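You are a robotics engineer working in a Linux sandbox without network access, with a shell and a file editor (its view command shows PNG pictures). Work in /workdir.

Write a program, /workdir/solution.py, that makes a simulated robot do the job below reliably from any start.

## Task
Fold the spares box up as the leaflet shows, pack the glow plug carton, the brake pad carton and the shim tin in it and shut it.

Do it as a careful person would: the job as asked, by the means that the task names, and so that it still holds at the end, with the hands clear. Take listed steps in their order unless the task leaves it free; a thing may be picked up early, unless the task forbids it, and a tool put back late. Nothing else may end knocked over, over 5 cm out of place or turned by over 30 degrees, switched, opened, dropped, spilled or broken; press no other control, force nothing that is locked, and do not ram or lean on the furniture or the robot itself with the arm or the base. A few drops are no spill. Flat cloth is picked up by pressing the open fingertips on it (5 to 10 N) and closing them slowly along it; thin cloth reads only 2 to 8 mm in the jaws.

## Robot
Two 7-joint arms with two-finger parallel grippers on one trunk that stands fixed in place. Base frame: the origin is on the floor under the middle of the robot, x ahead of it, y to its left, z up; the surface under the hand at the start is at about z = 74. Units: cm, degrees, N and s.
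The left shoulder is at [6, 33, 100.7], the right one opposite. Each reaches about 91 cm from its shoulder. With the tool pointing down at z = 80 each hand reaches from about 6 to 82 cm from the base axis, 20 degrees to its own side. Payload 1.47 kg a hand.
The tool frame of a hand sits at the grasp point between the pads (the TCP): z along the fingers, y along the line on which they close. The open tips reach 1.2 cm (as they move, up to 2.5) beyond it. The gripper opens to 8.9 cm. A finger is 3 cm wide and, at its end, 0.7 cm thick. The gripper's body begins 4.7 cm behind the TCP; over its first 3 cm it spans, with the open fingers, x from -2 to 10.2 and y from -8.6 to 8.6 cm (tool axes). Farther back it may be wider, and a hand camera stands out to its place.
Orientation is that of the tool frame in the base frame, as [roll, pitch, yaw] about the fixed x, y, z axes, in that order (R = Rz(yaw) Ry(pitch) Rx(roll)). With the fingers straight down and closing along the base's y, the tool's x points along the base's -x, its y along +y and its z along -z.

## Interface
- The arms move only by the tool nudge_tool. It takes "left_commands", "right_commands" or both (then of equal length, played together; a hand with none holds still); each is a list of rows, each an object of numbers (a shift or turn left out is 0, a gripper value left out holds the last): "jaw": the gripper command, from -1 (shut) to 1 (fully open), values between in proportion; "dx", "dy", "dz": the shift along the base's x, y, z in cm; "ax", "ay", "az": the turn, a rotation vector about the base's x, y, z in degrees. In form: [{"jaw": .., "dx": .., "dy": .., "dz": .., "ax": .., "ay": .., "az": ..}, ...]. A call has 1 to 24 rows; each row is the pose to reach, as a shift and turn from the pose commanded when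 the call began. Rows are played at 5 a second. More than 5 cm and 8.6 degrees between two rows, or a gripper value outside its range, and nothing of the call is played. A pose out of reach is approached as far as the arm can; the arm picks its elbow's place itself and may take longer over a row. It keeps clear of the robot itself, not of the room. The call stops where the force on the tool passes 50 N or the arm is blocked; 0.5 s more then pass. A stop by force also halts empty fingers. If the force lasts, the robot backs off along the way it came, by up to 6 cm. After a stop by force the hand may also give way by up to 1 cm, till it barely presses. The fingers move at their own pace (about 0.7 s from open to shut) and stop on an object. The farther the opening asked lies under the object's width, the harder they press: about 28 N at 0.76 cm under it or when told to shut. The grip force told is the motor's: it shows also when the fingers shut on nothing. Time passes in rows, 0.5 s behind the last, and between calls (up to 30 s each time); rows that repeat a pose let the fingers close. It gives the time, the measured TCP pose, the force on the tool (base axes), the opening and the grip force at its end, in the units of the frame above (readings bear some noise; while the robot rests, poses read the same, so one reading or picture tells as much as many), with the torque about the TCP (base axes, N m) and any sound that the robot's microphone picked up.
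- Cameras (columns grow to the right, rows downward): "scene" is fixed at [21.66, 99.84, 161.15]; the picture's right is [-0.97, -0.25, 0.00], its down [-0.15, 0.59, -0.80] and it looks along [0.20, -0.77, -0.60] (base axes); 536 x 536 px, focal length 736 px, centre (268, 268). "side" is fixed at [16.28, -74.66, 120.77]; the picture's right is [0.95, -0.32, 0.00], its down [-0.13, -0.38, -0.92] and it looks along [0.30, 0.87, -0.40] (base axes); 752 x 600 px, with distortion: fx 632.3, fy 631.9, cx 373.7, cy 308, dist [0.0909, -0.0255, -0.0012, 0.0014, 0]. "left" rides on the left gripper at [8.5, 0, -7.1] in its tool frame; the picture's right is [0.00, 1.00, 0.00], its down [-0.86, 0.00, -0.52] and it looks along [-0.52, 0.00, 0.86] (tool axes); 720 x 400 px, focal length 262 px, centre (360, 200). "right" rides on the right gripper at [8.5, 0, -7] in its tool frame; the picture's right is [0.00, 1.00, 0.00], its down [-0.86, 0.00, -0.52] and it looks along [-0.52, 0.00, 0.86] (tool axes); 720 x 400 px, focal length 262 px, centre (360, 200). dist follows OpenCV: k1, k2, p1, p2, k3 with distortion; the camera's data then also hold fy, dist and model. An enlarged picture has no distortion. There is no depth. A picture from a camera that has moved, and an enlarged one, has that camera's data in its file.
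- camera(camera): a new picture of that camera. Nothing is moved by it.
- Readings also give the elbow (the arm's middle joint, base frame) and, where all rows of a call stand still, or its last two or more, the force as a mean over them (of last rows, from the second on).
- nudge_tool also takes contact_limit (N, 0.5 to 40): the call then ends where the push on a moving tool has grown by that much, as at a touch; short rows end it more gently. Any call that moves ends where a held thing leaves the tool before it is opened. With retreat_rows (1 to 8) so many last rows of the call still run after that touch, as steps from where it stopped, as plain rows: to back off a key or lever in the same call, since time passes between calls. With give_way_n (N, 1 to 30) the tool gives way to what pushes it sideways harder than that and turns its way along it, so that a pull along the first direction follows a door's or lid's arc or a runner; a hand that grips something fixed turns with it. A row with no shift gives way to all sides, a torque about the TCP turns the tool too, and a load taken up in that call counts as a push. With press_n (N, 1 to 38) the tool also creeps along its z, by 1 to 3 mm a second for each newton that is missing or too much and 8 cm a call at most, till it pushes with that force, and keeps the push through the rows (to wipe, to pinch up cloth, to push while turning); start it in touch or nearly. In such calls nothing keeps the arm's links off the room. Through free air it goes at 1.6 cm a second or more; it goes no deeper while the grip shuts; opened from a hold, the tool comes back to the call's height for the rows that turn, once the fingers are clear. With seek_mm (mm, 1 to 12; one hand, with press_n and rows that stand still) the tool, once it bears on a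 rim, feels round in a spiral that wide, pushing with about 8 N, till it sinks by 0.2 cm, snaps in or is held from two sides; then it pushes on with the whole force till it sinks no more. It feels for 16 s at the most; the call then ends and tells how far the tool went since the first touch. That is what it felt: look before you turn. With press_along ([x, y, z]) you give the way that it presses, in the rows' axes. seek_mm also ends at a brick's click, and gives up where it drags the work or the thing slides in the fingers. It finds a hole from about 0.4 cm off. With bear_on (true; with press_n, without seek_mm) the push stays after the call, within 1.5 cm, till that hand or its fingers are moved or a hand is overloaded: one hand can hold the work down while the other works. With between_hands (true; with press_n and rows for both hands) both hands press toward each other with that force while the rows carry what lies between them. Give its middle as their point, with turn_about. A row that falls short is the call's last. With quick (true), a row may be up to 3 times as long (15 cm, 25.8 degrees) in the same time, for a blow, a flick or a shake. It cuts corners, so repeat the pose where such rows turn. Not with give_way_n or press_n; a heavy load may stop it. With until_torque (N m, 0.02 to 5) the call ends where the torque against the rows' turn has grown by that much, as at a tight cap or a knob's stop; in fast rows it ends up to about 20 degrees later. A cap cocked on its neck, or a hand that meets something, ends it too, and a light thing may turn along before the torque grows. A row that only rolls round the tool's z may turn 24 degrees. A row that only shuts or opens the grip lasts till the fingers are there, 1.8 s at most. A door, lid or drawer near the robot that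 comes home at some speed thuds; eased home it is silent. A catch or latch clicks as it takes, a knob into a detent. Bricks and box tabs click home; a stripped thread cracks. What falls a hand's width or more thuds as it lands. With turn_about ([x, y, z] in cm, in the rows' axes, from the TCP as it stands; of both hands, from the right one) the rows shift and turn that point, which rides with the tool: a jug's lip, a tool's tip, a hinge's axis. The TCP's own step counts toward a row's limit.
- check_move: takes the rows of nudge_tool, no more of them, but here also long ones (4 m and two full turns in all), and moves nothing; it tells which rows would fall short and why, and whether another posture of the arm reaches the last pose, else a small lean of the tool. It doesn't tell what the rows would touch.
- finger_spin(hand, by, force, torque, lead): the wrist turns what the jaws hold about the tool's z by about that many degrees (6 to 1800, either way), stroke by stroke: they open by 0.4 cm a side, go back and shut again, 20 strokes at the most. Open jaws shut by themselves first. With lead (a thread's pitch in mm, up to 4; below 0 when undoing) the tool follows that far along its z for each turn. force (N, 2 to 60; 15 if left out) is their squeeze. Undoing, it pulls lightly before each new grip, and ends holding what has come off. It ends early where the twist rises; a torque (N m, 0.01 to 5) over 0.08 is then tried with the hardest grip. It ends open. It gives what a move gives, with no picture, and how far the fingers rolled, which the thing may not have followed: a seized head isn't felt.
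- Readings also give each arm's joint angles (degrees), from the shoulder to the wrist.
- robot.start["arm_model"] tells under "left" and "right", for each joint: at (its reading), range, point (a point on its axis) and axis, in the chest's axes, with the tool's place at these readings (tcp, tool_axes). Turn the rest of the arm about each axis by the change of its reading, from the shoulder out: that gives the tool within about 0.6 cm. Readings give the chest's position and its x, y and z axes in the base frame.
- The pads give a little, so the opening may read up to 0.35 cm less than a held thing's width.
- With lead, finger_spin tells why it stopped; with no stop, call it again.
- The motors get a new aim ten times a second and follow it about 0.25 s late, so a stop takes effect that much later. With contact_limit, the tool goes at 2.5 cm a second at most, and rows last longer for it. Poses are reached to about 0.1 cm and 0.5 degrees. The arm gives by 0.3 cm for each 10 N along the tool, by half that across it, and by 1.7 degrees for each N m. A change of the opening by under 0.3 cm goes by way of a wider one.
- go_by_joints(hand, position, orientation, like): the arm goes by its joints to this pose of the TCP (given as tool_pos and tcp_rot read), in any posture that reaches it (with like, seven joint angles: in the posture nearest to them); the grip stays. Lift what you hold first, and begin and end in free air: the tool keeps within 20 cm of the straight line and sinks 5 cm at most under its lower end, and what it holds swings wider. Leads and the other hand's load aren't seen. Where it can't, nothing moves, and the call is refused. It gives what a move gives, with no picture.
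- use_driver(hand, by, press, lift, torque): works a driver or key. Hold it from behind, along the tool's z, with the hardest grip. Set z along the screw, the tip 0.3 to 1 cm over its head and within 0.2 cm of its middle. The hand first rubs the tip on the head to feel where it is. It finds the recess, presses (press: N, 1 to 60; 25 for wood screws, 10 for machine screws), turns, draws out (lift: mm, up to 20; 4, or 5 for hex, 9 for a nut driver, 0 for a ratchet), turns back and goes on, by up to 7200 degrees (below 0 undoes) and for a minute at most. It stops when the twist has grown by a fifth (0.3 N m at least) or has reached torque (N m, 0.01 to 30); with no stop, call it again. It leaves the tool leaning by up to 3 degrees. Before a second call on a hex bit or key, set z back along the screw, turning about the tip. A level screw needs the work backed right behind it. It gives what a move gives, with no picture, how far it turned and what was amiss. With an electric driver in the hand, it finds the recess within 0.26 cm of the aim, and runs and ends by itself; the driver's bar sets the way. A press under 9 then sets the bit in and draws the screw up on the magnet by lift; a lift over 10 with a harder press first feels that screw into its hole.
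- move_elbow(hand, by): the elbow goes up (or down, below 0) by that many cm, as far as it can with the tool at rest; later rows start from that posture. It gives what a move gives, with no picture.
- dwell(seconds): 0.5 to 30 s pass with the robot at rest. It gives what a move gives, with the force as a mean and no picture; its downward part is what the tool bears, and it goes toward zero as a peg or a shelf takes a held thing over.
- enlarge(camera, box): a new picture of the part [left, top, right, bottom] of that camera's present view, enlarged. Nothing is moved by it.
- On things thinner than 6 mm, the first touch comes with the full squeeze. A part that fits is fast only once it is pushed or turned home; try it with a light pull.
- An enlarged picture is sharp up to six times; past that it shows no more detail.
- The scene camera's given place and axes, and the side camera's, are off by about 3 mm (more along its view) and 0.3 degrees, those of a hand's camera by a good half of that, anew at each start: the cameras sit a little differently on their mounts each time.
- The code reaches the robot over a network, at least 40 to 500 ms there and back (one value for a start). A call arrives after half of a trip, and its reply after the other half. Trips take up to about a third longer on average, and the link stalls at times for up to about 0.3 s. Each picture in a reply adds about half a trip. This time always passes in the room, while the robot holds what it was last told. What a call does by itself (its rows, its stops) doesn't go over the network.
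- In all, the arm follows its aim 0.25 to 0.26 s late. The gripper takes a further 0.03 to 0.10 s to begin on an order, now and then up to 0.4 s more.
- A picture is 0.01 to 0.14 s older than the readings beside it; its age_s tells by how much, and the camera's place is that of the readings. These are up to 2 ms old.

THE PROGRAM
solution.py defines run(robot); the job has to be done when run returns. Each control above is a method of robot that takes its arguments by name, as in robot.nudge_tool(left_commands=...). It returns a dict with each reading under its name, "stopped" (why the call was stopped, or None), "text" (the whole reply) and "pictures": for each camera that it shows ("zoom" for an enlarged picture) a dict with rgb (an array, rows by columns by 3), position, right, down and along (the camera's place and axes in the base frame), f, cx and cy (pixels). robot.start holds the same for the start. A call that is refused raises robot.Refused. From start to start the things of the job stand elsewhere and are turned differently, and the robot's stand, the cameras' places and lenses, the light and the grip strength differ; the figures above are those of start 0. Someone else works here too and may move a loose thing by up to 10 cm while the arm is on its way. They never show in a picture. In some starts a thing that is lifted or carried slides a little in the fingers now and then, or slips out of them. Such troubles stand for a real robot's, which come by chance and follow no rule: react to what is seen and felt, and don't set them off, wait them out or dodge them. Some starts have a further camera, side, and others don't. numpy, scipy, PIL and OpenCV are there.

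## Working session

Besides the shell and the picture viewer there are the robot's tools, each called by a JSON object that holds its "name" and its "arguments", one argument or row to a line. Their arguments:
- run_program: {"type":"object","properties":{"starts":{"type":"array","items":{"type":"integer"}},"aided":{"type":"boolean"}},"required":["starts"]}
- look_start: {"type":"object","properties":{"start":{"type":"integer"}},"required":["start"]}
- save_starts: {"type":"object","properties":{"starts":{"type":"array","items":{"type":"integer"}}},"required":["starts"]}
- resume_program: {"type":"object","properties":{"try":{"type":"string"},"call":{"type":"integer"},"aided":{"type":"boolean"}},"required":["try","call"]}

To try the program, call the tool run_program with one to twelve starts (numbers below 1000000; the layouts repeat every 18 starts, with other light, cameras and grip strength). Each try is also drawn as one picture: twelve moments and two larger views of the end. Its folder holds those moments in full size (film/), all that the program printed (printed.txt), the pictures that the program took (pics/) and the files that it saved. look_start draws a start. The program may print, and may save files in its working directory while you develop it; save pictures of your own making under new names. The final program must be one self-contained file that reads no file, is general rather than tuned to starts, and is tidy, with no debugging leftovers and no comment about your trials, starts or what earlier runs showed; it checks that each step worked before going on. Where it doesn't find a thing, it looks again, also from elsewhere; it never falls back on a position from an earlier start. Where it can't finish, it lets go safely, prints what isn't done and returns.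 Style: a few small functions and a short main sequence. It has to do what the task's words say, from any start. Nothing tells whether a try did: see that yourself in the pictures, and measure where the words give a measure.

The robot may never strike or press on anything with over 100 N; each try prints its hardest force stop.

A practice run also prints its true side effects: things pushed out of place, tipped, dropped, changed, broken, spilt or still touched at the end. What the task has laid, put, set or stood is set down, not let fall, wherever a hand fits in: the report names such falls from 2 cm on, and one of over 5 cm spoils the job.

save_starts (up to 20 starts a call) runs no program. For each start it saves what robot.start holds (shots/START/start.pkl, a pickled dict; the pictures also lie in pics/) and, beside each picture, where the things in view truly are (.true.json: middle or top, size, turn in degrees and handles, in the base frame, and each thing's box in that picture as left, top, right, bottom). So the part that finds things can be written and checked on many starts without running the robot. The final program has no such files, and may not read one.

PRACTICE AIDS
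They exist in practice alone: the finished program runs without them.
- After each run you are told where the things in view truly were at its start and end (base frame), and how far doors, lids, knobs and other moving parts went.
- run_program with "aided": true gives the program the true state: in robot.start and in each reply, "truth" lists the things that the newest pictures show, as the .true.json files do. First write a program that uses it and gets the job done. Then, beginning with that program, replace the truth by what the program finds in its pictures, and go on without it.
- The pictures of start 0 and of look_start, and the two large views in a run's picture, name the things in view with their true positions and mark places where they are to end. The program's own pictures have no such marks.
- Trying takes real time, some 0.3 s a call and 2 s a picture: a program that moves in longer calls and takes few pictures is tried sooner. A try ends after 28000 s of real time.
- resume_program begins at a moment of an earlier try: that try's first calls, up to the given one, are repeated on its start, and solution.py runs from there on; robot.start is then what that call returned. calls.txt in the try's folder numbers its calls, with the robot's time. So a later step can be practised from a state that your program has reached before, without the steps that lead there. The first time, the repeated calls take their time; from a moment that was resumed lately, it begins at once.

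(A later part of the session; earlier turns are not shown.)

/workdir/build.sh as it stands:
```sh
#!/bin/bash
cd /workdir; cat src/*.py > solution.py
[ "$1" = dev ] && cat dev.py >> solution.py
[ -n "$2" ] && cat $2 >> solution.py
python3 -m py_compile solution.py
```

```bash
cd /workdir; cat src/3_arms.py; cat src/6_lid.py
```

```text
# ---------------------------------------------------------------- the arms
# A pose is [x, y, z of the TCP, yaw, lean about x, lean about y, jaw opening].

DOWN = np.diag([-1.0, 1.0, -1.0])
OPEN = 8.9


def tip_length(gap):
    """How far the fingertips reach beyond the TCP at this opening."""
    return np.interp(gap, [0, 2.2, 4.44, 6.7, 8.9], [2.44, 2.48, 2.36, 1.95, 1.24])


def orientation(pose):
    return spin([pose[4], pose[5], 0]) @ spin(UP * pose[3]) @ DOWN


def make_pose(tcp, R, yaw_near, gap):
    axis = np.cross(UP, -R[:, 2])
    lean = unit(axis) * np.degrees(np.arctan2(np.linalg.norm(axis), -R[2, 2]))
    turn = spin(-lean) @ R @ DOWN
    return np.array([*tcp, nearest(np.degrees(np.arctan2(turn[1, 0], turn[0, 0])), yaw_near), *lean[:2], gap])


def shifted(pose, by=(0, 0, 0), gap=None):
    return np.array([*(pose[:3] + by), *pose[3:6], pose[6] if gap is None else gap])


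def stretch(h, pose):
    """How far the wrist is from the shoulder; the arm ends at about 72."""
    return np.linalg.norm(pose[:3] - 24.7 * orientation(pose)[:, 2] - [6, 33 * SIDE[h], 100.7])


def in_reach(h, pose):
    """The pose, drawn toward the shoulder as far as the arm needs."""
    return shifted(pose, unit(np.array([6 - pose[0], 33 * SIDE[h] - pose[1], 0])) * 1.1 * max(stretch(h, pose) - 68, 0))


def balls(pose):
    """Balls (x, y, z, radius) that fill the hand in this pose."""
    half, tip = pose[6] / 2, tip_length(pose[6])
    paired = [(x, half + 0.6, tip - up, 0.7) for x in (-0.9, 0.9) for up in (0.7, 2.2, 3.7)]
    paired += [(0, 3.6 + 0.75 * half, -4, 1.7), (0, 2.7, -6.8, 2.6), (0, 2.2, -11, 3)]
    single = [(-4.2, 0, -10, 2.3), (8.6, 0, -8, 2.2), (5.5, 0, -11.5, 1), (0, 0, -18, 4.3), (0, 0, -25, 5)]
    hand = np.r_[paired, np.multiply(paired, (1, -1, 1, 1)), single]
    return np.c_[pose[:3] + hand[:, :3] @ orientation(pose).T, hand[:, 3]]


def room_between(a, b):
    """The least distance between two sets of balls."""
    return (cdist(a[:, :3], b[:, :3]) - a[:, 3:] - b[:, 3]).min()


class Arms:
    """Plays poses on the two arms and keeps what they last were told and what they read."""

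    def __init__(self, robot):
        self.robot, self.reading, self.clicks = robot, robot.start, 0
        self.pose, self.unsure = {}, set()
        for h in HANDS:
            wrist = robot.start["arm_model"][h]
            middle = make_pose(*self.measured(h), 0, 0)[3] - wrist["at"][6] * np.sign(wrist["axis"][6][2])
            yaw = nearest(middle, 150 * SIDE[h]) + wrist["at"][6] * np.sign(wrist["axis"][6][2])
            self.pose[h] = make_pose(*self.measured(h), yaw, min(self.width(h), OPEN))

    def call(self, name, **arguments):
        self.reading = getattr(self.robot, name)(**arguments)
        self.clicks += sum(line.count("click") for line in self.reading["text"].splitlines() if "heard" in line)

    def measured(self, h):
        turn = Rotation.from_euler("xyz", self.reading[h + "_tcp_rot"], degrees=True)
        return np.array(self.reading[h + "_tool_pos"], float), turn.as_matrix()

    def force(self, h):
        return np.array(self.reading.get(h + "_mean force", self.reading[h + "_wrist_force"]), float)

    def width(self, h):
        return max(self.reading[h + "_gripper_width"], 0)

    def tip_height(self, h):
        tcp, R = self.measured(h)
        return tcp[2] + R[2, 2] * tip_length(self.width(h)) - TABLE

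    def sync(self, h):
        self.pose[h] = make_pose(*self.measured(h), self.pose[h][3], self.pose[h][6])

    def spheres(self, h):
        """Balls that cover this hand and its forearm with room to spare."""
        tcp, R = self.measured(h)
        forearm = np.linspace(tcp - 25 * R[:, 2], self.reading[h + "_elbow"], 6)
        return np.r_[balls(make_pose(tcp, R, 0, self.width(h))) + (0, 0, 0, 1), np.c_[forearm, np.full(6, 7.5)]]

    def rows(self, ways, step):
        """Poses from the present ones through the ways, close enough together to be played."""
        rows = [np.array([self.pose[h] for h in ways])]
        for goal in np.array(list(ways.values())).swapaxes(0, 1):
            d = goal - rows[-1]
            need = np.maximum(np.linalg.norm(d[:, :3], axis=1) / step, (abs(d[:, 3]) + np.hypot(d[:, 4], d[:, 5])) / 8)
            rows += list(np.linspace(rows[-1], goal, max(1, int(np.ceil(need.max() - 1e-6))) + 1)[1:])
        return rows[1:]

    def commands(self, h, poses):
        start, rows = self.pose[h], []
        for before, pose in zip([start, *poses], poses):
            turn = Rotation.from_matrix(orientation(pose) @ orientation(start).T).as_rotvec(degrees=True)
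            rows.append(dict(zip(("dx", "dy", "dz", "ax", "ay", "az"), map(float, [*(pose[:3] - start[:3]), *turn]))))
            if abs(pose[6] - before[6]) > 1e-6:
                rows[-1]["jaw"] = float(np.clip(2 * pose[6] / OPEN - 1, -1, 1))
        return rows

    def play(self, ways, step=4.0, carrying=False, **options):
        """Take each hand through its poses. True if a touch or the loss of a carried thing ended that early."""
        rows = self.rows(ways, step)
        while rows:
            part = np.array(rows[:21])
            self.call("nudge_tool", **{h + "_commands": self.commands(h, part[:, k]) for k, h in enumerate(ways)}, **options)
            stopped = self.reading["stopped"] or ""
            row = re.search(r"row (\d+)", stopped)
            done = min(int(row.group(1)), len(part)) if row else len(part)
            short = "short by" in self.reading["text"]
            for h, pose in zip(ways, part[done - 1]):
                self.pose[h] = pose.copy()
                if stopped or short or "press_n" in options:
                    self.sync(h)
                    self.unsure.add(h)
            miss = max(np.linalg.norm(self.pose[h][:3] - pose[:3]) for h, pose in zip(ways, part[-1]))
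            if "left the tool" in stopped and not carrying:
                rows = self.rows(dict(zip(ways, np.array(rows[done - 1:]).swapaxes(0, 1))), max(step, 1))
            elif stopped and ("contact_limit" in options or "left the tool" in stopped):
                return True
            elif stopped or short and miss > 1.5:
                raise Failed(stopped or "a place is out of reach")
            else:
                rows = self.rows(dict(zip(ways, np.array(rows[21:]).swapaxes(0, 1))), step * 1.1) if rows[21:] else []
        for h in self.unsure & set(ways):
            if not options and np.linalg.norm(self.force(h)) < 2.5:
                self.sync(h)
                self.unsure.remove(h)
        return False

    def move(self, h, *poses, **options):
        return self.play({h: poses}, **options)

    def nudge(self, h, by, **options):
        return self.move(h, *[shifted(self.pose[h], by)] * 2, **options)

    def jaw(self, h, gap):
        self.move(h, shifted(self.pose[h], gap=gap))
        return self.width(h)

    def press(self, h, force, pose=None, rows=4, **options):
        self.move(h, *[self.pose[h] if pose is None else pose] * rows, press_n=force, press_along=[0, 0, -1], **options)

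    def lift_off(self, h, by=3.5):
        """Go straight up out of a touch. Only in free air does the reading show what the arm is told."""
        self.unsure.add(h)
        self.move(h, shifted(self.pose[h], UP * by))

    def travel(self, goals, over=10):
        """Take hands to their goals `over` cm above the table, each as far round by its own side as keeps them apart."""
        def route(aside):
            def via(h, pose, by):
                return shifted(pose, (by / 2 * (pose[0] < 35), SIDE[h] * by, max(0, TABLE + over - pose[2])))

            steps = sorted({0, aside})
            return {h: [*[via(h, self.pose[h], by) for by in steps], *[via(h, goal, by) for by in steps[::-1]], goal]
                    for h, goal in goals.items()}

        def room(aside):
            places = [{**self.pose, **dict(zip(goals, row))} for row in self.rows(route(aside), 2)]
            return min(1.5, *[room_between(*map(balls, poses.values())) for poses in places]) - 0.06 * aside

        self.unsure.update(goals)
        self.play(route(max((0, 4, 8, 12, 16), key=room)))

    def rest(self):
        """Go by the joints to a place high over the table, in the posture that leaves the shoulder most play."""
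        for h in sorted(HANDS, key=lambda h: SIDE[h] * self.pose[h][1]):
            with contextlib.suppress(Failed):
                if self.pose[h][2] < TABLE + 20:
                    self.lift_off(h, TABLE + 22 - self.pose[h][2])
            with contextlib.suppress(self.robot.Refused):
                self.call("go_by_joints", hand=h, position=[55, 25 * SIDE[h], TABLE + 28], orientation=[180, 0, -90 * SIDE[h]],
                          like=[-65, 35, 94, 102, -35, 82, -55])
                self.pose[h] = make_pose(*self.measured(h), 90 * SIDE[h], self.pose[h][6])

    def let_go(self):
        """Set down what is carried, loosen both grips and draw the fingers back out of the work."""
        for h in sorted(HANDS, key=lambda h: self.force(h)[2]):
            with contextlib.suppress(Failed):
                self.sync(h)
                if self.pose[h][6] < 0.1 < 2.5 < self.width(h):
                    self.nudge(h, UP * (TABLE + 2.3 - self.pose[h][2]), contact_limit=4, step=0.5)
                if self.width(h) > self.pose[h][6] + 0.15:
                    self.jaw(h, min(self.width(h) + 1.2, OPEN))
                if self.force(h)[2] > 5:
                    self.lift_off(h, 2)
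                self.unsure.add(h)
                self.nudge(h, -orientation(self.pose[h])[:, 2] * np.clip(TABLE + 20 - self.pose[h][2], 1, 8), step=1.5)

    def wait(self, seconds):
        self.call("dwell", seconds=seconds)


# ---------------------------------------------------------------- the back wall and the lid

LID_FOLDS = every({"back": range(0, 91, 15), "lid": range(0, 91, 10)})
TAB_FOLDS = [every({tab: range(0, 91, 15)}) for tab in ("left wing", "right wing", "flap")]
HANDY = {"x": (41, 42.5), "y": (0, 3), "turn": (-3, 3)}
WELL_BACK = 46


def lid_axes(back, lid):
    """The middle of the lid's crease, the way along the lid, and the way out of its inner face."""
    e = back + lid
    return np.array([7.15 + 4.3 * cos(back), 0, 0.15 + 4.3 * sin(back)]), np.array([cos(e), 0, sin(e)]), np.array([-sin(e), 0, cos(e)])


def pinch_front_wall(arms, h, pose):
    if arms.move(h, pose, contact_limit=8, step=0.5) or not 0.7 < arms.jaw(h, 0) < 1.3:
        raise Failed("the front wall is not in the jaws")


def lid_raised(box):
    return box.state["back"] > 30 and box.state["lid"] > 10


def raise_back(arms, box):
    """Lift the tray by its front wall, put a finger under the lid, set the tray down, and fold the back wall up and the lid in."""
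    h = min(HANDS, key=lambda k: abs(stretch(k, box.at((16, SIDE[k] * 9, 4), 0, (0, SIDE[k] * 50))) - 48))
    s, grip = SIDE[h], OTHER[h]
    inside = 8.8 if box.state[h + " wing"] < 25 else 5.5
    if lid_raised(box):
        return

    def pinch(w, gap):
        return box.at((-6.8, -s * 3.3, w), -s * 90, (0, -s * 31), gap)

    def under(v, w=3.6):
        return box.at((16, s * v, w), s * 90, (0, s * 50))

    def behind(back, lid, along, v, yaw, lean):
        crease, a, n = lid_axes(back, lid)
        return box.at(crease + a * along - n * 1.45 + (0, s * v, 0), s * yaw, (lean[0], s * lean[1]))

    for _ in range(3):
        arms.travel({grip: pinch(8, 3), h: under(18, 8)}, over=11)
        if box.look() < 0.8:
            break
    pinch_front_wall(arms, grip, pinch(2, 3))
    if box.state["back"] < 30 and arms.move(grip, pinch(8.5, 0), step=1.5, carrying=True):
        raise Failed("the tray slipped from the jaws")
    arms.move(h, under(16), under(inside + 0.5), step=2)
    arms.move(grip, pinch(2, 0), contact_limit=10, step=0.5)
    way = [behind(35, 0, 6, inside, 90, (0, 50)), behind(60, 0, 6, inside, 90, (0, 50)), behind(86, 0, 6.5, inside, 135, (5, 48)),
           behind(90, 20, 7.5, min(inside, 7), 180, (10, 45)), behind(90, 42, 8, 5.5, 180, (15, 42))]
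    arms.move(h, *way, step=0.8)
    arms.wait(6)
    arms.move(h, *way[3:1:-1], behind(45, 12, 6, 9.3, 90, (0, 50)), behind(35, 12, 6, 16, 90, (0, 50)), step=1.5)
    arms.move(h, box.at((6, s * 24, 16), s * 90, (0, s * 31)))
    arms.jaw(grip, 3)
    arms.move(grip, pinch(8, 3))
    box.state.update(back=44, lid=25)
    box.survey(LID_FOLDS)
    if not lid_raised(box):
        raise Failed("the back wall and the lid are not up")


def on_the_way(box, there, steps):
    """The box's states from its place to this one."""
    return [{**box.state, **{k: box.state[k] + share * (there[k] - box.state[k]) for k in there}} for share in np.linspace(0, 1, steps)]


def slide_box(arms, box, there):
    """Take the box by its front wall and slide it to this place."""
    h = box.front_hand()
    arms.travel({h: box.at((-6.8, 0, 7), SIDE[h] * 90, gap=3), OTHER[h]: park(box, OTHER[h])}, over=22)
    pinch_front_wall(arms, h, box.at((-6.8, 0, 2.5), SIDE[h] * 90, gap=3))
    way = []
    for box.state in on_the_way(box, there, 7):
        way.append(box.at((-6.8, 0, 2.5), SIDE[h] * 90))
    arms.move(h, *way, step=1)
    arms.jaw(h, 3)
    arms.lift_off(h, 5)
    box.survey(LID_FOLDS)


def bring_round(arms, box):
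    """Slide the box to where both hands can work on the lid."""
    for _ in range(2):
        there = {k: np.clip(box.state[k], *limits) for k, limits in HANDY.items()}
        if np.hypot(there["x"] - box.state["x"], there["y"] - box.state["y"]) > 1.5 or abs(there["turn"] - box.state["turn"]) > 4:
            slide_box(arms, box, there)


def crease_wings(arms, box):
    """Pinch both wings and bend each in. They spring half way back, and will later press on the side walls."""
    crease, a, n = lid_axes(box.state["back"], box.state["lid"])

    def at(h, angle, gap, off=0):
        side = np.array([0, SIDE[h], 0])
        out = side * cos(angle) + n * sin(angle)
        rise = a * cos(35) + out * sin(35)
        return box.aimed(crease + side * 7.2 + a * 8 + out * 2.2 + rise * off, rise, -out, gap, SIDE[h] * (90 + angle))

    arms.travel({h: at(h, box.state[h + " wing"], 5, 7) for h in HANDS}, over=22)
    arms.play({h: [at(h, box.state[h + " wing"], 5), at(h, box.state[h + " wing"], 5)] for h in HANDS}, step=2)
    arms.play({h: [at(h, box.state[h + " wing"], 0)] for h in HANDS})
    if all(0.12 < arms.width(h) < 0.7 for h in HANDS):
        for h in HANDS:
            arms.move(h, *[at(h, t, 0) for t in (*np.linspace(box.state[h + " wing"], 100, 14), 100, 100, *np.linspace(100, 55, 7))])
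            box.state[h + " wing"] = 55
    for off in (0, 7):
        arms.play({h: [at(h, box.state[h + " wing"], 2, off)] for h in HANDS})


def lower_lid(arms, box):
    """Take the lid's edges in the open jaws from both sides, squeeze the wings and lead them in between the side walls."""
    def both(*stages, **options):
        def at(h, back, lid, v, along, tilt=35, off=0):
            crease, a, n = lid_axes(back, lid)
            side, camera, top = np.array([0, SIDE[h], 0]), np.array([cos(tilt), 0, -sin(tilt)]), np.array([sin(tilt), 0, cos(tilt)])
            upper = crease + a * along - n * (0.15 + 1.55 * abs(camera @ n) + off) + side * (v - 2.12)
            return box.aimed(upper - 1.06 * (top - side), top + side, camera, 3, SIDE[h] * 180)

        arms.play({h: [at(h, *stage) for stage in stages] for h in HANDS}, **options)

    rest = box.state["back"], box.state["lid"]
    tilt = np.clip(90 - sum(rest), 10, 30)
    arms.travel({h: box.at((12, SIDE[h] * 17, 14), SIDE[h] * 180, (0, SIDE[h] * 40), 3) for h in HANDS}, over=18)
    both((*rest, 15, 11, tilt, 2), (*rest, 8.6, 11, tilt, 2))
    both(*[stage for stage in ((62, 28, 8.6, 10.5, 25), (78, 32, 8.6, 9.7)) if sum(stage[:2]) > sum(rest)], (86, 36, 8.5, 9), step=0.7)
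    box.state = fit([box.view(h) for h in HANDS], {**box.state, "back": 87, "lid": 32},
                    {"x": 1, "y": 1, "turn": 2, "back": 2, "lid": 3}, (1.5, 0.8, 0.3))
    both((86, 36, 8.5, 9), (86, 36, 6.8, 9), (91, 45, 6.8, 9), (91, 55, 6.8, 9), *[(91, 64, 6.8, 9)] * 2, (91, 64, 8, 9), step=0.5)
    both((91, 64, 11, 9, 35, 4), step=1)
    box.state.update({"back": 90, "lid": 61, "left wing": 88, "right wing": 88})
    arms.rest()


def flap_point(slope, flap, r):
    """The point of the flap's outer face `r` from its crease, with the lid `slope` degrees ajar."""
    b = flap - slope
    return np.array([7.15 - 13.35 * cos(slope) - r * cos(b) - 0.15 * sin(b), 0, 4.45 + 13.35 * sin(slope) - r * sin(b) + 0.15 * cos(b)])


@contextlib.contextmanager
def backed(arms, box, h, pose):
    """Bring one hand to this pose, and push the box half a centimetre toward it with the other, which stays behind it meanwhile."""
    backer = OTHER[h]

    def behind(u, w):
        return box.at((u, SIDE[backer] * 0.6, w), SIDE[backer] * 90, (0, SIDE[backer] * 20))

    arms.travel({backer: behind(10.5, 9), h: pose}, over=19)
    arms.move(backer, behind(10, 2.2), step=1.5)
    arms.move(backer, behind(8.1, 2.2), step=0.3)
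    box.state.update(zip("xy", box.point((-0.5, 0, 0))))
    yield
    arms.move(backer, behind(10, 2.2), behind(10, 9))


def crease_flap(arms, box, h, slope):
    """Push on the flap's cut edge and turn it down."""
    def on_edge(sunk, flap, lean, push=0.3):
        return box.at(flap_point(slope - sunk, flap, 3.55) + (push, 0, 0), SIDE[h] * 90, (lean, 0), off=(0.7, 0, 1.3))

    with backed(arms, box, h, on_edge(0, 0, 15, -3)):
        arms.move(h, on_edge(0, 0, 15, -1), step=1)
        arms.move(h, on_edge(0, 0, 15), on_edge(0, 0, 15), step=0.25)
        arms.move(h, on_edge(1, 12, 15), on_edge(2, 25, 15), on_edge(2, 45, 10), on_edge(2, 70, 0), on_edge(2, 90, -5), step=0.3)
        arms.move(h, shifted(arms.pose[h], box.way((-3, 0, 0.5))), shifted(arms.pose[h], box.way((-6, 0, 3))), step=1)
    box.state["flap"] = 50


def tuck_flap(arms, box, h, slope):
    """Hold the flap bent with one pad, lead it in behind the front wall, and push the lid after it with the other pad."""
    def round_corner(slope, flap, r, gap, off=0):
        return box.at(flap_point(slope, flap, r), SIDE[h] * 90, (-40, 0), gap, (-gap / 2, 0, -off))

    def on_lid(slope, lean):
        return box.at((7.15 - 11.1 * cos(slope), 0, 4.58 + 11.1 * sin(slope)), SIDE[h] * 90, (-lean, 0), 2.7, (1.35, 0, 0))

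    high = max(slope - 1, 23)
    with backed(arms, box, h, round_corner(slope, 40, 2.3, 4.7, 3)):
        arms.move(h, *[round_corner(*stage, 2.3, 4.7) for stage in ((slope, 40), (slope, 60), (high, 85), (high, 112))], step=0.5)
        arms.move(h, *[round_corner(high - 1, 112, 2.3, gap) for gap in (4, 3.3, 2.7, 2.7)], step=0.5)
        arms.move(h, round_corner(21, 120, 2.2, 2.7), round_corner(17, 120, 2.1, 2.7), round_corner(11.5, 118, 2.1, 2.7),
                  on_lid(11, 38), on_lid(8.5, 28), on_lid(5.5, 18), on_lid(3.5, 11), contact_limit=14, step=0.3)
        arms.lift_off(h, 5)


def push_back(arms, box, h):
    """Push the box back from the table's edge, with both fingers on its front wall."""
    def at(u, w):
        return box.at((u, 0, w), SIDE[h] * 180, gap=6, off=(1.55, 0, 0))

    by = WELL_BACK - box.state["x"]
    arms.travel({h: at(-8.8, 7), OTHER[h]: box.lookout(OTHER[h], 8, 16, 32)}, over=14)
    arms.move(h, at(-8.8, 2), at(by - 7.3, 2), at(by - 8.8, 2), at(by - 8.8, 7), step=0.8)
    box.state.update(zip("xy", box.point((by, 0, 0))))


def press_lid(arms, box, h):
    """Press the lid flush, with a fingertip that also covers the front wall. Gives the height at which it stopped."""
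    s = SIDE[h]
    arms.travel({h: box.at((-5.8, 0, 7), s * 180), OTHER[h]: box.lookout(OTHER[h], 4, 14, 30)}, over=11)
    arms.move(h, box.at((-5.8, 0, 3.8), s * 180), contact_limit=14, step=0.3)
    if arms.tip_height(h) > 4.3:
        arms.press(h, 30, rows=8)
    height = arms.tip_height(h)
    arms.lift_off(h)
    return height


def shut(arms, box):
    """Do what the lid, its wings and its flap still need, till it is seen to stay shut."""
    pressed = False
    for _ in range(10):
        slope, wing = 180 - box.state["back"] - box.state["lid"], min(box.state[h + " wing"] for h in HANDS)
        if slope > 45 and wing < 35:
            crease_wings(arms, box)
        elif slope > 45:
            lower_lid(arms, box)
        elif wing < 70 or slope < 12 and box.state["flap"] < 35:
            raise Failed("a wing or the flap is outside")
        elif slope > 12:
            (crease_flap if box.state["flap"] < 25 else tuck_flap)(arms, box, box.front_hand(), slope)
        elif box.state["x"] < WELL_BACK - 2:
            push_back(arms, box, box.front_hand())
        elif not pressed:
            pressed = press_lid(arms, box, box.front_hand()) < 5
        else:
            return
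        box.survey(LID_FOLDS, *TAB_FOLDS)
    raise Failed("the lid does not stay shut")
```

```bash
cd /workdir; ./lg.sh 078_start1135 180 215 420; cat src/7_pack.py
```

```text
180 raise_back l(4.1,10.4,26.6)w8.82 r(4.0,-10.6,26.4)w8.87 LID=19 
182 LOOK16 err(-0.15,0.09,-0.2) BW=44/45 LID=20/19 agree [0.96, 0.98] 0.5s
== pack [] call 182 t=384.0
 spares glow err(-0.10,-0.18,-1) brak err(-0.09,0.02,0) shim err(-0.11,-0.41,20)
== pack_spare ['glow plug carton'] call 182 t=384.0
 plan 1.9 right 0.0 -76.0 0.0
183 pack_spare l(-19.2,21.4,26.7) 
184 pack_spare r(6.2,-16.5,6.5)w7.35 
 spot glow err(-0.07,-0.11,1)
186 pack_spare r(6.1,-16.3,2.8) 
187 pack_spare r(6.1,-16.2,0.8) 
188 pack_spare r(6.1,-16.2,0.4)w5.19 
189 pack_spare r(-1.5,-3.8,5.6)w5.19 
190 pack_spare r(-1.6,-3.8,0.6)w5.19 S:force
191 pack_spare r(-1.6,-3.8,0.8)w6.08 
192 pack_spare r(-1.5,-3.9,8.8) 
193 pack l(-19.2,21.4,26.7) r(-1.6,-3.9,20.4) right hand out of reach, approached as far as the arm can: row 4 (row 4: joint 6 at its end (1 is at the shoulder); short by 1.5 cm and 0.0 degrees)   [[-52, -40, 27, 139, 18, 80, -79], [-118, -60, 140, 31, -146, -95, 162]]
193 !! Mishap: a place is out of reach
194 let_go l(-19.2,21.4,27.7) 
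195 let_go r(-1.6,-4.0,21.4)w6.08 
196 rest [[-52, -40, 27, 137, 17, 81, -79], [-66, 33, 93, 102, -34, 81, -56]]
197 rest [[-65, 33, 93, 102, -34, 82, -56], [-65, 33, 93, 102, -34, 81, -56]]
198 attempt l(3.9,10.6,26.6) r(4.0,-10.0,25.8)w6.08 
200 LOOK17 err(-0.14,0.01,-0.2) BW=44/45 LID=20/19 agree [0.96, 0.97] 0.6s
== pack [] call 200 t=420.7
 spares brak err(-0.08,0.00,-0) shim err(-0.08,-0.42,21) glow err(-0.26,-0.23,1)
== pack_spare ['brake pad carton'] call 200 t=420.7
 plan 0.0 left 0.0 129.8 0.0
201 pack_spare r(20.5,-49.4,26.0)w6.08 
202 pack_spare l(1.9,20.7,6.4)w7.79 
 spot brak err(-0.08,0.04,1)
204 pack_spare l(1.9,21.0,2.9) 
205 pack_spare l(1.9,21.0,0.9) 
206 pack_spare l(1.9,21.0,0.4)w5.63 
207 pack_spare l(-1.3,4.0,5.7)w5.63 
208 pack_spare l(-1.2,4.1,0.7)w5.63 S:force
209 pack_spare l(-1.2,4.1,0.8)w6.54 
210 pack_spare l(-1.2,4.1,8.9) 
211 pack l(3.9,10.5,26.5)w8.89 r(4.0,-10.0,25.8)w6.08 
213 LOOK18 err(-0.13,0.10,-0.2) BW=44/45 LID=20/19 agree [0.96, 0.98] 0.4s
 spares shim err(-0.17,-0.34,-2) glow err(-0.11,-0.12,-0) brak err(-0.15,0.18,1)
== pack_spare ['shim tin'] call 213 t=447.7
 plan 0.0 right 0.0 -105.0 0.0
214 pack_spare l(-19.0,21.3,26.7) 
215 pack_spare r(10.0,-24.4,6.1)w6.25 
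 spot shim err(-0.10,-0.43,32)


# ---------------------------------------------------------------- the spares
# A spare's place is (x, y, turn of its long side).

SPARES = {"glow plug carton": (5.2, 3.2), "brake pad carton": (5.6, 3.6), "shim tin": (4.1, 4.1)}
HUES = {"glow plug carton": (0, 22, 0.12), "brake pad carton": (-150, 28, 0.09), "shim tin": (137, 28, 0.2)}
SLOTS = {"glow plug carton": ((-1.5, -4), (-2.4, -3.3)), "brake pad carton": ((-1.3, 4), (-2.3, 3.3)), "shim tin": ((3.2, 0),)}
HEIGHT = 1.8
OVER_WALL = 5.25


def painted(view, name):
    """The pixels that have this spare's colour."""
    hue, spread, least = HUES[name]
    colour = view.hue - view.grey
    strength = colour @ np.array([cos(hue), sin(hue)], np.float32)
    return ((strength > least) & (strength > cos(spread) * np.linalg.norm(colour, axis=2)) & (view.rgb.max(2) > 35)).astype(np.uint8)


def footprint(name, place):
    """Points round the foot of a spare."""
    if name == "shim tin":
        outline = [(cos(a), sin(a), 0) for a in range(0, 360, 20)]
    else:
        outline = [(x, y, 0) for x in (-1, -0.5, 0, 0.5, 1) for y in (-1, 0, 1) if 1 in (abs(x), abs(y))]
    return np.multiply(outline, (*SPARES[name], 0)) / 2 @ spin(UP * place[2]).T + (place[0], place[1], TABLE)


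def room_at(points, spares):
    """How near these points come to these spares, seen from above; below zero if they lie over one."""
    room = 99
    for name, place in spares.items():
        off = abs((np.atleast_2d(points)[:, :2] - place[:2]) @ spin(UP * place[2])[:2, :2])
        corner = SPARES[name][0] / 2 if name == "shim tin" else 0
        off += corner - np.divide(SPARES[name], 2)
        room = min(room, (np.linalg.norm(np.maximum(off, 0), axis=1) + np.minimum(off.max(1), 0)).min() - corner)
    return room


def patches(view, name):
    """The rough places of the patches that have this spare's colour and size."""
    mask = cv2.morphologyEx(painted(view, name), cv2.MORPH_OPEN, np.ones((2, 2)))
    size = int(1.3 * view.f / (view.eye[2] - TABLE))
    for contour in cv2.findContours(cv2.morphologyEx(mask, cv2.MORPH_CLOSE, np.ones((size, size))), cv2.RETR_EXTERNAL,
                                    cv2.CHAIN_APPROX_NONE)[0]:
        flat = view.on_level(contour[:, 0], TABLE + 1.3)[:, :2].astype(np.float32)
        middle, sides, turn = cv2.minAreaRect(flat)
        if 4.5 < cv2.contourArea(cv2.convexHull(flat)) < 45 and 1.5 < min(sides) and max(sides) < 9.5:
            yield np.array([*middle, turn if sides[0] > sides[1] else turn + 90])


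def fit_spare(view, name, place):
    """Fit the spare's shape to what differs from the ground around it. Also gives the share of it that is in sight."""
    def shape(place, grow=0):
        foot = footprint(name, place)
        foot += grow * unit(foot - foot.mean(0))
        hull = cv2.convexHull(view.project(np.r_[foot, foot + HEIGHT * UP]).astype(np.float32))
        mask = cv2.fillConvexPoly(np.zeros(view.tint.shape, np.uint8), np.round(hull * 16).astype(np.int32), 1, cv2.LINE_8, 4)
        return mask > 0, cv2.contourArea(hull)

    def climb(place):
        for size in (0.6, 0.3, 0.15, 0.07):
            steps = np.r_[np.zeros((1, 3)), np.diag([size, size, 20 * size]), -np.diag([size, size, 20 * size])]
            for _ in range(3):
                place = max(place + steps, key=cover)
        return place

    def cover(place):
        return score[shape(place)[0]].sum()

    ring = shape(place, 2.5)[0] & ~shape(place, 1)[0] & (view.clear > 0)
    ground = np.median(view.hue[ring], axis=0) if ring.any() else view.grey
    score = np.clip(np.linalg.norm(view.hue - ground, axis=2) / 0.06 - 2, -1, 0.5) * view.clear * (view.lit > 0)
    for other in SPARES:
        score[painted(view, other) > 0] = 1 if other == name else -1
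    place = max((climb(place + (0, 0, turn)) for turn in ((0,) if name == "shim tin" else (0, 60, 120))), key=cover)
    mask, area = shape(place)
    return place, (score[mask] > 0).sum() / area


def spot_spare(views, name, near, within):
    """The spare's place, from the view that shows it best; None if none shows it within that distance of `near`."""
    seen = [(np.hypot(*(place - near)[:2]), place, view) for view in views for place in patches(view, name)]
    nearest_off = min((off for off, _, _ in seen), default=99)
    fits = [(*fit_spare(view, name, place), view) for off, place, view in seen if off < min(within, nearest_off + 4)]
    best = max(fits, key=lambda f: min(f[1], 0.85) - np.linalg.norm(f[2].eye - (*f[0][:2], TABLE)) / 200, default=(None, 0))
    return best[0] if best[1] > 0.3 else None


def track_spares(box):
    """Note where the box's last pictures show the spares."""
    for name in SPARES:
        place = spot_spare(box.views, name, box.point((0, 0, 0)), 42)
        if place is not None:
            box.spares[name] = place


def search_spare(arms, box, name):
    """Look for a spare with the scene camera, and from above the table all round the box."""
    for u, v in itertools.product((0, -14, 14), (-20, 20)):
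        h = "left" if v > 0 else "right"
        arms.travel({h: box.lookout(h, u, abs(v), 36, 180 if u > 0 else 90), OTHER[h]: park(box, OTHER[h])}, over=24)
        place = spot_spare([box.view(h), box.view("scene")], name, box.point((0, 0, 0)), 42)
        if place is not None:
            box.spares[name] = place
            return
    raise Failed(f"the {name} was not found")


# ---------------------------------------------------------------- packing

def packed(box, place):
    u, v, _ = box.local(np.array([*place[:2], TABLE]))
    return abs(u) < 5.5 and abs(v) < 6.3


def park(box, h):
    y = SIDE[h] * max(40, SIDE[h] * box.state["y"] + 28)
    return np.array([35, y, TABLE + 28, 135 * SIDE[h], 0, 0, OPEN])


def grasp_pose(place, height, yaw, gap, lean):
    """The hand `height` above where its shut fingers just clear the table at this place, leaning about their line of closing."""
    tilt = spin(UP * yaw) @ (0, lean, 0)
    tip = np.array([*place[:2], TABLE + height + 1.55 * abs(sin(lean))])
    return np.array([*(tip + spin(tilt) @ UP * 2.65), yaw, *tilt[:2], gap])


def crowding(box, h, poses):
    """A cost for how near these hand poses come to the box, the other spares and the end of the arm's reach."""
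    card = np.pad(card_points(box.state), ((0, 0), (0, 1)))
    hand = np.concatenate([balls(pose) for pose in poses])
    low = hand[hand[:, 2] - hand[:, 3] < TABLE + HEIGHT + 0.6]
    room = min(room_between(hand, card), room_at(low, box.spares) - 0.7 if len(low) else 9)
    return 9 * max(0.8 - room, 0) + 3 * max(max(stretch(h, pose) for pose in poses) - 67, 0)


def plan_grasp(box, name, place, hands):
    """The way to take a spare with most room and least lean: its crowding, the hand, the side across, the yaw and the lean."""
    def plan(h, k, yaw, lean):
        poses = [grasp_pose(place, height, yaw, SPARES[name][k] + 2.2, lean) for height in (0, 4, 8, 12)]
        return crowding(box, h, poses), h, k, yaw, lean

    def cost(crowded, h, k, yaw, lean):
        across = SIDE[h] * box.local(np.array([*place[:2], TABLE]))[1] < 0
        return crowded + 6 * across + abs(lean) / 5 + k + abs(yaw - 110 * SIDE[h]) / 100

    turns = [(0, a) for a in range(0, 180, 15)] if name == "shim tin" else [(0, place[2] + 90), (1, place[2])]
    yaws = [(h, k, nearest(yaw + flip, 150 * SIDE[h])) for h in hands for k, yaw in turns for flip in (0, 180)]
    return min((plan(h, k, yaw, lean) for h, k, yaw in yaws if 20 < SIDE[h] * yaw < 270 for lean in range(-24, 25, 8)),
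               key=lambda plan: cost(*plan))


def slide_off(arms, box, place):
    """Slide the box away from a spare at this place, within the part of the table on which the blank lay. True if it did."""
    loose = {**{name: other for name, other in box.spares.items() if not packed(box, other)}, **place}

    def cost(there):
        cards = [card_points(state) for state in on_the_way(box, there, 5)]
        rooms = [room_at(card[card[:, 2] < TABLE + HEIGHT + 0.5], loose) for card in cards]
        far = np.hypot(there["x"] - box.state["x"], there["y"] - box.state["y"])
        return 9 * (min(rooms) < min(rooms[0], 0.5)) - min(room_at(cards[-1], place), 6) + max(33 - there["x"], 0) / 2 + far / 8

    shifts = [spin(UP * box.folded_at["turn"]) @ (u, v, 0) for u in range(-8, 5, 2) for v in (-5, -2.5, 0, 2.5, 5)]
    there = min(({"x": box.folded_at["x"] + dx, "y": box.folded_at["y"] + dy} for dx, dy, _ in shifts), key=cost)
    better = cost(there) < cost(box.state) - 1
    if better:
        slide_box(arms, box, there)
    return better


def plan_carry(box, h, name, k, lean):
    """The poses that take a held spare over the wall to a free place in the tray, and the one that sets it down there."""
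    start, width, turn = box.arms.pose[h], SPARES[name][k], box.state["turn"]

    def over(u, v, height, gap=width):
        return grasp_pose(box.point((u, v, 0)), height, turn + 90 * SIDE[h], gap, lean)

    def slot_cost(slot):
        foot = footprint(name, (*box.point((*slot, 0))[:2], turn + 90 * k))
        room = min(room_at(foot, box.spares), *(6.3 - abs(box.local(foot)[:, :2]).max(0)))
        fingers = crowding(box, h, [over(*slot, 1.5, width + 0.9)])
        return 20 * max(0.3 - room, 0) + fingers / 3 + np.hypot(*np.subtract(slot, SLOTS[name][k]))

    def way_cost(way):
        poses = [pose for a, b in zip(way, way[1:]) for pose in np.linspace(a, b, 20)]
        return crowding(box, h, poses) + np.linalg.norm(np.diff(np.array(way)[:, :3], axis=0), axis=1).sum() / 20

    u, v = min([SLOTS[name][k], *itertools.product(np.arange(-3.5, 4.6), np.arange(-4.5, 4.6))], key=slot_cost)
    lifted = shifted(start, UP * OVER_WALL, width)
    u0, v0, _ = box.local(start[:3])
    ways = [[lifted, over(u, v, OVER_WALL)]]
    for aside in (0, *(np.sign(v0) * np.arange(15, 25, 3) - v0)):
        ways.append([lifted, shifted(lifted, box.way((0, aside, 0))), shifted(lifted, box.way((min(u, u0) - u0, aside, 0))),
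                     over(u, v, OVER_WALL)])
    return [shifted(pose, gap=0) for pose in (*min(ways, key=way_cost), over(u, v, -0.4))]


def pack_spare(arms, box, name):
    """Take one spare from the table and set it down in the tray. Its place is unknown till it is seen again."""
    place, hands = box.spares.pop(name), HANDS
    for _ in range(4):
        crowded, h, k, yaw, lean = plan_grasp(box, name, place, hands)
        if (crowded > 1 or room_at(card_points(box.state), {name: place}) < 1) and slide_off(arms, box, {name: place}):
            return
        if hands == HANDS:
            arms.travel({OTHER[h]: park(box, OTHER[h])}, over=24)
        width, before, hands = SPARES[name][k], place, [h]
        arms.travel({h: grasp_pose(place, 5.5, yaw, width + 2.2, lean)}, over=24)
        seen = spot_spare([box.view(h)], name, before, 14)
        place = before if seen is None else seen
        if packed(box, place):
            return
        if np.hypot(*(place - before)[:2]) < 1.5:
            break
    yaw = yaw if name == "shim tin" else nearest(place[2] + 90 - 90 * k, yaw, 180)
    arms.move(h, grasp_pose(place, 2, yaw, width + 2.2, lean))
    if not arms.move(h, grasp_pose(place, 0, yaw, width + 2.2, lean), contact_limit=6, step=0.5):
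        if abs(arms.jaw(h, 0) - width) < 0.5:
            *way, down = plan_carry(box, h, name, k, lean)
            if not arms.move(h, *way, step=2.5, carrying=True) and arms.width(h) > width - 1:
                arms.move(h, down, contact_limit=4, step=0.5, carrying=True)
        arms.jaw(h, min(arms.width(h) + 0.9, OPEN))
    arms.lift_off(h, 8)


def pack(arms, box):
    """Pack one spare after the other, till all three have been seen in the tray."""
    for _ in range(10):
        track_spares(box)
        todo = [name for name in SPARES if name not in box.spares or not packed(box, box.spares[name])]
        if not todo:
            return
        if todo[0] not in box.spares:
            search_spare(arms, box, todo[0])
        if not packed(box, box.spares[todo[0]]):
            pack_spare(arms, box, todo[0])
        box.survey(LID_FOLDS)
    raise Failed("not all is packed")
```

```bash
cd /workdir; ./build.sh; cp -r src tmp/src_079; cp solution.py tmp/solution_079.py; head -60 solution.py; grep -nE "open\(|pickle|truth|import " solution.py
```

```text
"""Fold the spares box, pack the two cartons and the tin in it and shut it.

Lengths are in cm, angles in degrees, forces in N. The box frame has its origin
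under the middle of the base, u toward the lid, v to the left and w up.
"""
import contextlib
import copy
import itertools
import re

import cv2
import numpy as np
from scipy.optimize import least_squares
from scipy.spatial.distance import cdist
from scipy.spatial.transform import Rotation

HANDS = ("left", "right")
SIDE = {"left": 1, "right": -1}
OTHER = {"left": "right", "right": "left"}
UP = np.array([0.0, 0.0, 1.0])
TABLE = 74.0


class Failed(Exception):
    """A step that could not be done."""


def sin(a):
    return np.sin(np.radians(a))


def cos(a):
    return np.cos(np.radians(a))


def unit(v):
    return v / np.maximum(np.linalg.norm(v, axis=-1, keepdims=True), 1e-9)


def spin(vector):
    """The matrix of a rotation vector."""
    return cv2.Rodrigues(np.radians(np.array(vector, float)))[0]


def nearest(angle, to, period=360):
    return to + (angle - to + period / 2) % period - period / 2


# ---------------------------------------------------------------- the box

def mirrored(half):
    return half + [(u, -v) for u, v in reversed(half)]


def blank_panels():
    """For each panel: its parent, the way out across its crease, and its outline in the flat blank."""
    panels = {
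        "base": (None, (1, 0), mirrored([(-7.15, 7.65), (7.15, 7.65)])),
        "front": ("base", (-1, 0), mirrored([(-7.15, 7.8), (-11.45, 7.8)])),
        "top": ("front", (-1, 0), mirrored([(-11.45, 7.4), (-12.15, 7.4)])),
6:import contextlib
7:import copy
8:import itertools
9:import re
11:import cv2
12:import numpy as np
13:from scipy.optimize import least_squares
14:from scipy.spatial.distance import cdist
15:from scipy.spatial.transform import Rotation
```

{"name": "run_program", "arguments": {
  "starts": [1170,1171,1172,1173,1174,1175,1176,1177,1178,1179,1180,1181]
}}

```text
start 1170: the program ran to its end; ended at 584 s after 277 calls; force stops 0; side effects: none; picture: runs/079_start1170/film.png
truly, at the start (base frame, cm): spares box middle [42.0, -3.0, 74.1], turned -86.0 degrees; glow plug carton middle [30.9, 18.3, 74.9], turned -6.0 degrees; spares box inside top [42.2, -3.0, 74.3], turned -86.0 degrees; brake pad carton middle [39.6, 17.0, 74.9], turned -138.0 degrees; shim tin middle [38.9, -19.8, 74.9], turned -121.0 degrees; spares box left side middle [41.4, 6.8, 74.1], turned to 0.0 degrees (shut 90.0, open 0.0); spares box left back ear middle [50.6, 7.4, 74.1], turned to 0.0 degrees (shut 90.0, open 0.0); spares box right front ear middle [33.2, -13.4, 74.1], turned to -0.0 degrees (shut 90.0, open 0.0); spares box right side middle [42.7, -12.8, 74.1], turned to 0.0 degrees (shut 90.0, open 0.0); spares box left front ear middle [31.9, 6.1, 74.1], turned to -0.0 degrees (shut 90.0, open 0.0); spares box front wall middle [32.7, -3.7, 74.1], turned to -0.0 degrees (shut 90.0, open 0.0); spares box wall top middle [30.3, -3.8, 74.1], turned to -0.0 degrees (shut 90.0, open 0.0); spares box inner wall middle [27.8, -4.0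, 74.1], turned to 0.0 degrees (shut 90.0, open 0.0); spares box left lid wing middle [59.8, 7.1, 74.1], turned to 0.0 degrees (shut 90.0, open 0.0); spares box right back ear middle [52.0, -12.1, 74.1], turned to 0.0 degrees (shut 90.0, open 0.0); spares box back wall middle [51.3, -2.4, 74.1], turned to -0.0 degrees (shut 90.0, open 0.0)
truly, at the end (base frame, cm): spares box middle [45.7, 0.2, 74.1], turned -88.0 degrees; glow plug carton middle [43.9, -3.8, 75.2], turned 2.0 degrees; spares box inside top [45.8, 0.2, 74.3], turned -88.0 degrees; brake pad carton middle [43.9, 4.1, 75.2], turned -178.0 degrees; shim tin middle [49.0, 0.5, 75.2], turned -103.0 degrees; sealed bearing middle [56.5, -42.0, 74.4], turned -90.0 degrees; sealed bearing middle [56.5, -48.0, 74.4], turned -90.0 degrees; sealed bearing middle [62.5, -42.0, 74.4], turned -90.0 degrees; sealed bearing middle [62.5, -48.0, 74.4], turned -90.0 degrees; spares box left side middle [45.4, 7.9, 76.3], turned to 89.1 degrees (shut 90.0, open 0.0); spares box left lid wing middle [45.6, 7.5, 76.8], turned to 87.3 degrees (shut 90.0, open 0.0); spares box right side middle [46.0, -7.4, 76.3], turned to 89.1 degrees (shut 90.0, open 0.0); spares box right lid wing middle [46.2, -7.0, 76.8], turned to 87.3 degrees (shut 90.0, open 0.0); spares box right front ear middle [39.0, -5.0, 76.3], turned to 89.5 degrees (shut 90.0, open 0.0); spares box left front ear middle [38.7, 5.0, 76.3], turned to 89.5 degrees (shut 90.0, open 0.0); input shaft middle [71.0, -40.5, 78.3], turned -90.0 degrees
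truly, parts that move: spares box left side turns from 90 (shut) to 0 (open) degrees: 0 at the start, 0 to 144 on the way, 89.1 at the end; spares box left back ear turns from 90 (shut) to 0 (open) degrees: 0 at the start, -22.5 to 162.4 on the way, 89.5 at the end; spares box right front ear turns from 90 (shut) to 0 (open) degrees: -0 at the start, -24.4 to 163.6 on the way, 89.5 at the end; spares box right side turns from 90 (shut) to 0 (open) degrees: 0 at the start, 0 to 144.7 on the way, 89.1 at the end; spares box left front ear turns from 90 (shut) to 0 (open) degrees: -0 at the start, -22.6 to 166.7 on the way, 89.5 at the end; spares box front wall turns from 90 (shut) to 0 (open) degrees: -0 at the start, -0.3 to 91.6 on the way, 89.4 at the end; spares box wall top turns from 90 (shut) to 0 (open) degrees: -0 at the start, -0 to 88.5 on the way, 88.5 at the end; spares box inner wall turns from 90 (shut) to 0 (open) degrees: 0 at the start, 0 to 120.3 on the way, 92.1 at the end
The box is packed and shut.

start 1171: the program ran to its end; ended at 677 s after 300 calls; force stops 0; side effects: none; picture: runs/079_start1171/film.png
truly, at the start (base frame, cm): spares box middle [35.6, 21.8, 74.1], turned -121.0 degrees; glow plug carton middle [38.7, -4.2, 74.9], turned -165.0 degrees; spares box inside top [35.7, 21.7, 74.3], turned -121.0 degrees; brake pad carton middle [53.1, 30.3, 74.9], turned -140.0 degrees; shim tin middle [38.2, -12.9, 74.9], turned 45.0 degrees; spares box right lid wing middle [46.7, 4.7, 74.1], turned to 0.0 degrees (shut 90.0, open 0.0); spares box left side middle [40.7, 30.2, 74.1], turned to 0.0 degrees (shut 90.0, open 0.0); spares box left back ear middle [48.6, 25.3, 74.1], turned to 0.0 degrees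 (shut 90.0, open 0.0); spares box right back ear middle [38.4, 8.6, 74.1], turned to 0.0 degrees (shut 90.0, open 0.0); spares box left front ear middle [32.6, 35.2, 74.1], turned to -0.0 degrees (shut 90.0, open 0.0); spares box lid flap middle [58.1, 8.0, 74.1], turned to 0.0 degrees (shut 90.0, open 0.0); spares box lid middle [51.0, 12.4, 74.1], turned to 0.0 degrees (shut 90.0, open 0.0); spares box left lid wing middle [55.9, 19.7, 74.1], turned to 0.0 degrees (shut 90.0, open 0.0); spares box back wall middle [43.5, 17.0, 74.1], turned to -0.0 degrees (shut 90.0, open 0.0); spares box right side middle [30.4, 13.5, 74.1], turned to 0.0 degrees (shut 90.0, open 0.0); spares box front wall middle [27.6, 26.7, 74.1], turned to -0.0 degrees (shut 90.0, open 0.0)
truly, at the end (base frame, cm): spares box middle [46.0, 2.4, 74.1], turned -91.0 degrees; glow plug carton middle [44.3, -1.3, 75.2], turned 179.0 degrees; spares box inside top [46.1, 2.4, 74.3], turned -91.0 degrees; brake pad carton middle [44.8, 6.3, 75.2], turned 179.0 degrees; shim tin middle [49.5, 2.9, 75.2], turned 59.0 degrees; sealed bearing middle [51.5, -32.0, 74.4], turned -90.0 degrees; sealed bearing middle [57.5, -32.0, 74.4], turned -90.0 degrees; geared output shaft middle [66.0, -37.5, 77.3], turned -90.0 degrees; spares box left side middle [46.1, 10.1, 76.3], turned to 89.3 degrees (shut 90.0, open 0.0); spares box left lid wing middle [46.3, 9.7, 76.8], turned to 87.3 degrees (shut 90.0, open 0.0); input shaft middle [66.0, -30.5, 78.3], turned -90.0 degrees; spares box left front ear middle [39.2, 7.5, 76.3], turned to 89.5 degrees (shut 90.0, open 0.0); spares box wall top middle [39.1, 2.5, 78.5], turned to 90.2 degrees (shut 90.0, open 0.0); spares box right side middle [45.8,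 -5.3, 76.3], turned to 89.3 degrees (shut 90.0, open 0.0); spares box right lid wing middle [46.1, -4.9, 76.8], turned to 87.3 degrees (shut 90.0, open 0.0)
truly, parts that move: spares box right lid wing turns from 90 (shut) to 0 (open) degrees: 0 at the start, -0.1 to 87.3 on the way, 87.3 at the end; spares box left side turns from 90 (shut) to 0 (open) degrees: 0 at the start, 0 to 145.4 on the way, 89.3 at the end; spares box left back ear turns from 90 (shut) to 0 (open) degrees: 0 at the start, -26.2 to 161.1 on the way, 89.5 at the end; spares box right back ear turns from 90 (shut) to 0 (open) degrees: 0 at the start, -22 to 163.4 on the way, 90.6 at the end; spares box left front ear turns from 90 (shut) to 0 (open) degrees: -0 at the start, -26.2 to 165.4 on the way, 89.5 at the end; spares box lid flap turns from 90 (shut) to 0 (open) degrees: 0 at the start, 0 to 107 on the way, 89.2 at the end; spares box lid turns from 90 (shut) to 0 (open) degrees: 0 at the start, -0.3 to 90.6 on the way, 90.6 at the end; spares box left lid wing turns from 90 (shut) to 0 (open) degrees: 0 at the start, -0.1 to 87.3 on the way, 87.3 at the end
Mishap: a place is out of reach
The box is packed and shut.

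start 1172: the program ran to its end; ended at 601 s after 278 calls; force stops 0; side effects: none; picture: runs/079_start1172/film.png
truly, at the start (base frame, cm): spares box middle [43.9, -8.0, 74.1], turned -110.0 degrees; glow plug carton middle [38.7, 12.2, 74.9], turned -17.0 degrees; spares box inside top [44.1, -8.0, 74.3], turned -110.0 degrees; brake pad carton middle [49.2, 12.3, 74.9], turned 144.0 degrees; shim tin middle [43.5, -26.2, 74.9], turned 8.0 degrees; spares box right side middle [40.6, -17.2, 74.1], turned to 0.0 degrees (shut 90.0, open 0.0); spares box right back ear middle [49.4, -20.3, 74.1], turned to 0.0 degrees (shut 90.0, open 0.0); spares box right front ear middle [31.7, -14.0, 74.1], turned to -0.0 degrees (shut 90.0, open 0.0); spares box back wall middle [52.7, -11.1, 74.1], turned to -0.0 degrees (shut 90.0, open 0.0); spares box front wall middle [35.1, -4.9, 74.1], turned to -0.0 degrees (shut 90.0, open 0.0); spares box right lid wing middle [58.3, -22.4, 74.1], turned to 0.0 degrees (shut 90.0, open 0.0); spares box left front ear middle [38.2, 4.5, 74.1], turned to -0.0 degrees (shut 90.0, open 0.0); spares box wall top middle [32.8, -4.0, 74.1], turned to -0.0 degrees (shut 90.0, open 0.0); spares box lid middle [61.0, -14.0, 74.1], turned to 0.0 degrees (shut 90.0, open 0.0); spares box inner wall middle [30.5, -3.2, 74.1], turned to 0.0 degrees (shut 90.0, open 0.0); spares box left side middle [47.2, 1.3, 74.1], turned to 0.0 degrees (shut 90.0, open 0.0)
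truly, at the end (base frame, cm): spares box middle [46.1, -0.3, 74.1], turned -91.0 degrees; glow plug carton middle [44.0, -4.3, 75.2], turned -1.0 degrees; spares box inside top [46.2, -0.3, 74.3], turned -91.0 degrees; brake pad carton middle [44.4, 3.5, 75.2], turned 179.0 degrees; shim tin middle [49.4, 0.0, 75.2], turned 22.0 degrees; sealed bearing middle [56.5, -47.0, 74.4], turned -90.0 degrees; sealed bearing middle [56.5, -53.0, 74.4], turned -90.0 degrees; sealed bearing middle [62.5, -47.0, 74.4], turned -90.0 degrees; sealed bearing middle [62.5, -53.0, 74.4], turned -90.0 degrees; spares box right side middle [46.0, -8.0, 76.3], turned to 89.1 degrees (shut 90.0, open 0.0); spares box right lid wing middle [46.2, -7.6, 76.8], turned to 87.3 degrees (shut 90.0, open 0.0); spares box left side middle [46.1, 7.4, 76.3], turned to 89.1 degrees (shut 90.0, open 0.0); spares box left lid wing middle [46.4, 7.0, 76.8], turned to 87.3 degrees (shut 90.0, open 0.0); spares box right front ear middle [39.2, -5.2, 76.3], turned to 89.5 degrees (shut 90.0, open 0.0); spares box left front ear middle [39.3, 4.7, 76.3], turned to 89.5 degrees (shut 90.0, open 0.0); input shaft middle [71.0, -45.5, 78.3], turned -90.0 degrees
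truly, parts that move: spares box right side turns from 90 (shut) to 0 (open) degrees: 0 at the start, 0 to 143.8 on the way, 89.1 at the end; spares box right back ear turns from 90 (shut) to 0 (open) degrees: 0 at the start, -21.8 to 163 on the way, 89.9 at the end; spares box right front ear turns from 90 (shut) to 0 (open) degrees: -0 at the start, -21.9 to 162.1 on the way, 89.5 at the end; spares box back wall turns from 90 (shut) to 0 (open) degrees: -0 at the start, -0.8 to 90.6 on the way, 89.7 at the end; spares box front wall turns from 90 (shut) to 0 (open) degrees: -0 at the start, -0.3 to 90.7 on the way, 89.3 at the end; spares box right lid wing turns from 90 (shut) to 0 (open) degrees: 0 at the start, 0 to 95.3 on the way, 87.3 at the end; spares box left front ear turns from 90 (shut) to 0 (open) degrees: -0 at the start, -27.9 to 161.8 on the way, 89.5 at the end; spares box wall top turns from 90 (shut) to 0 (open) degrees: -0 at the start, -0 to 90 on the way, 89.4 at the end
The box is packed and shut.

start 1173: the program ran to its end; ended at 578 s after 280 calls; force stops 0; side effects: none; picture: runs/079_start1173/film.png
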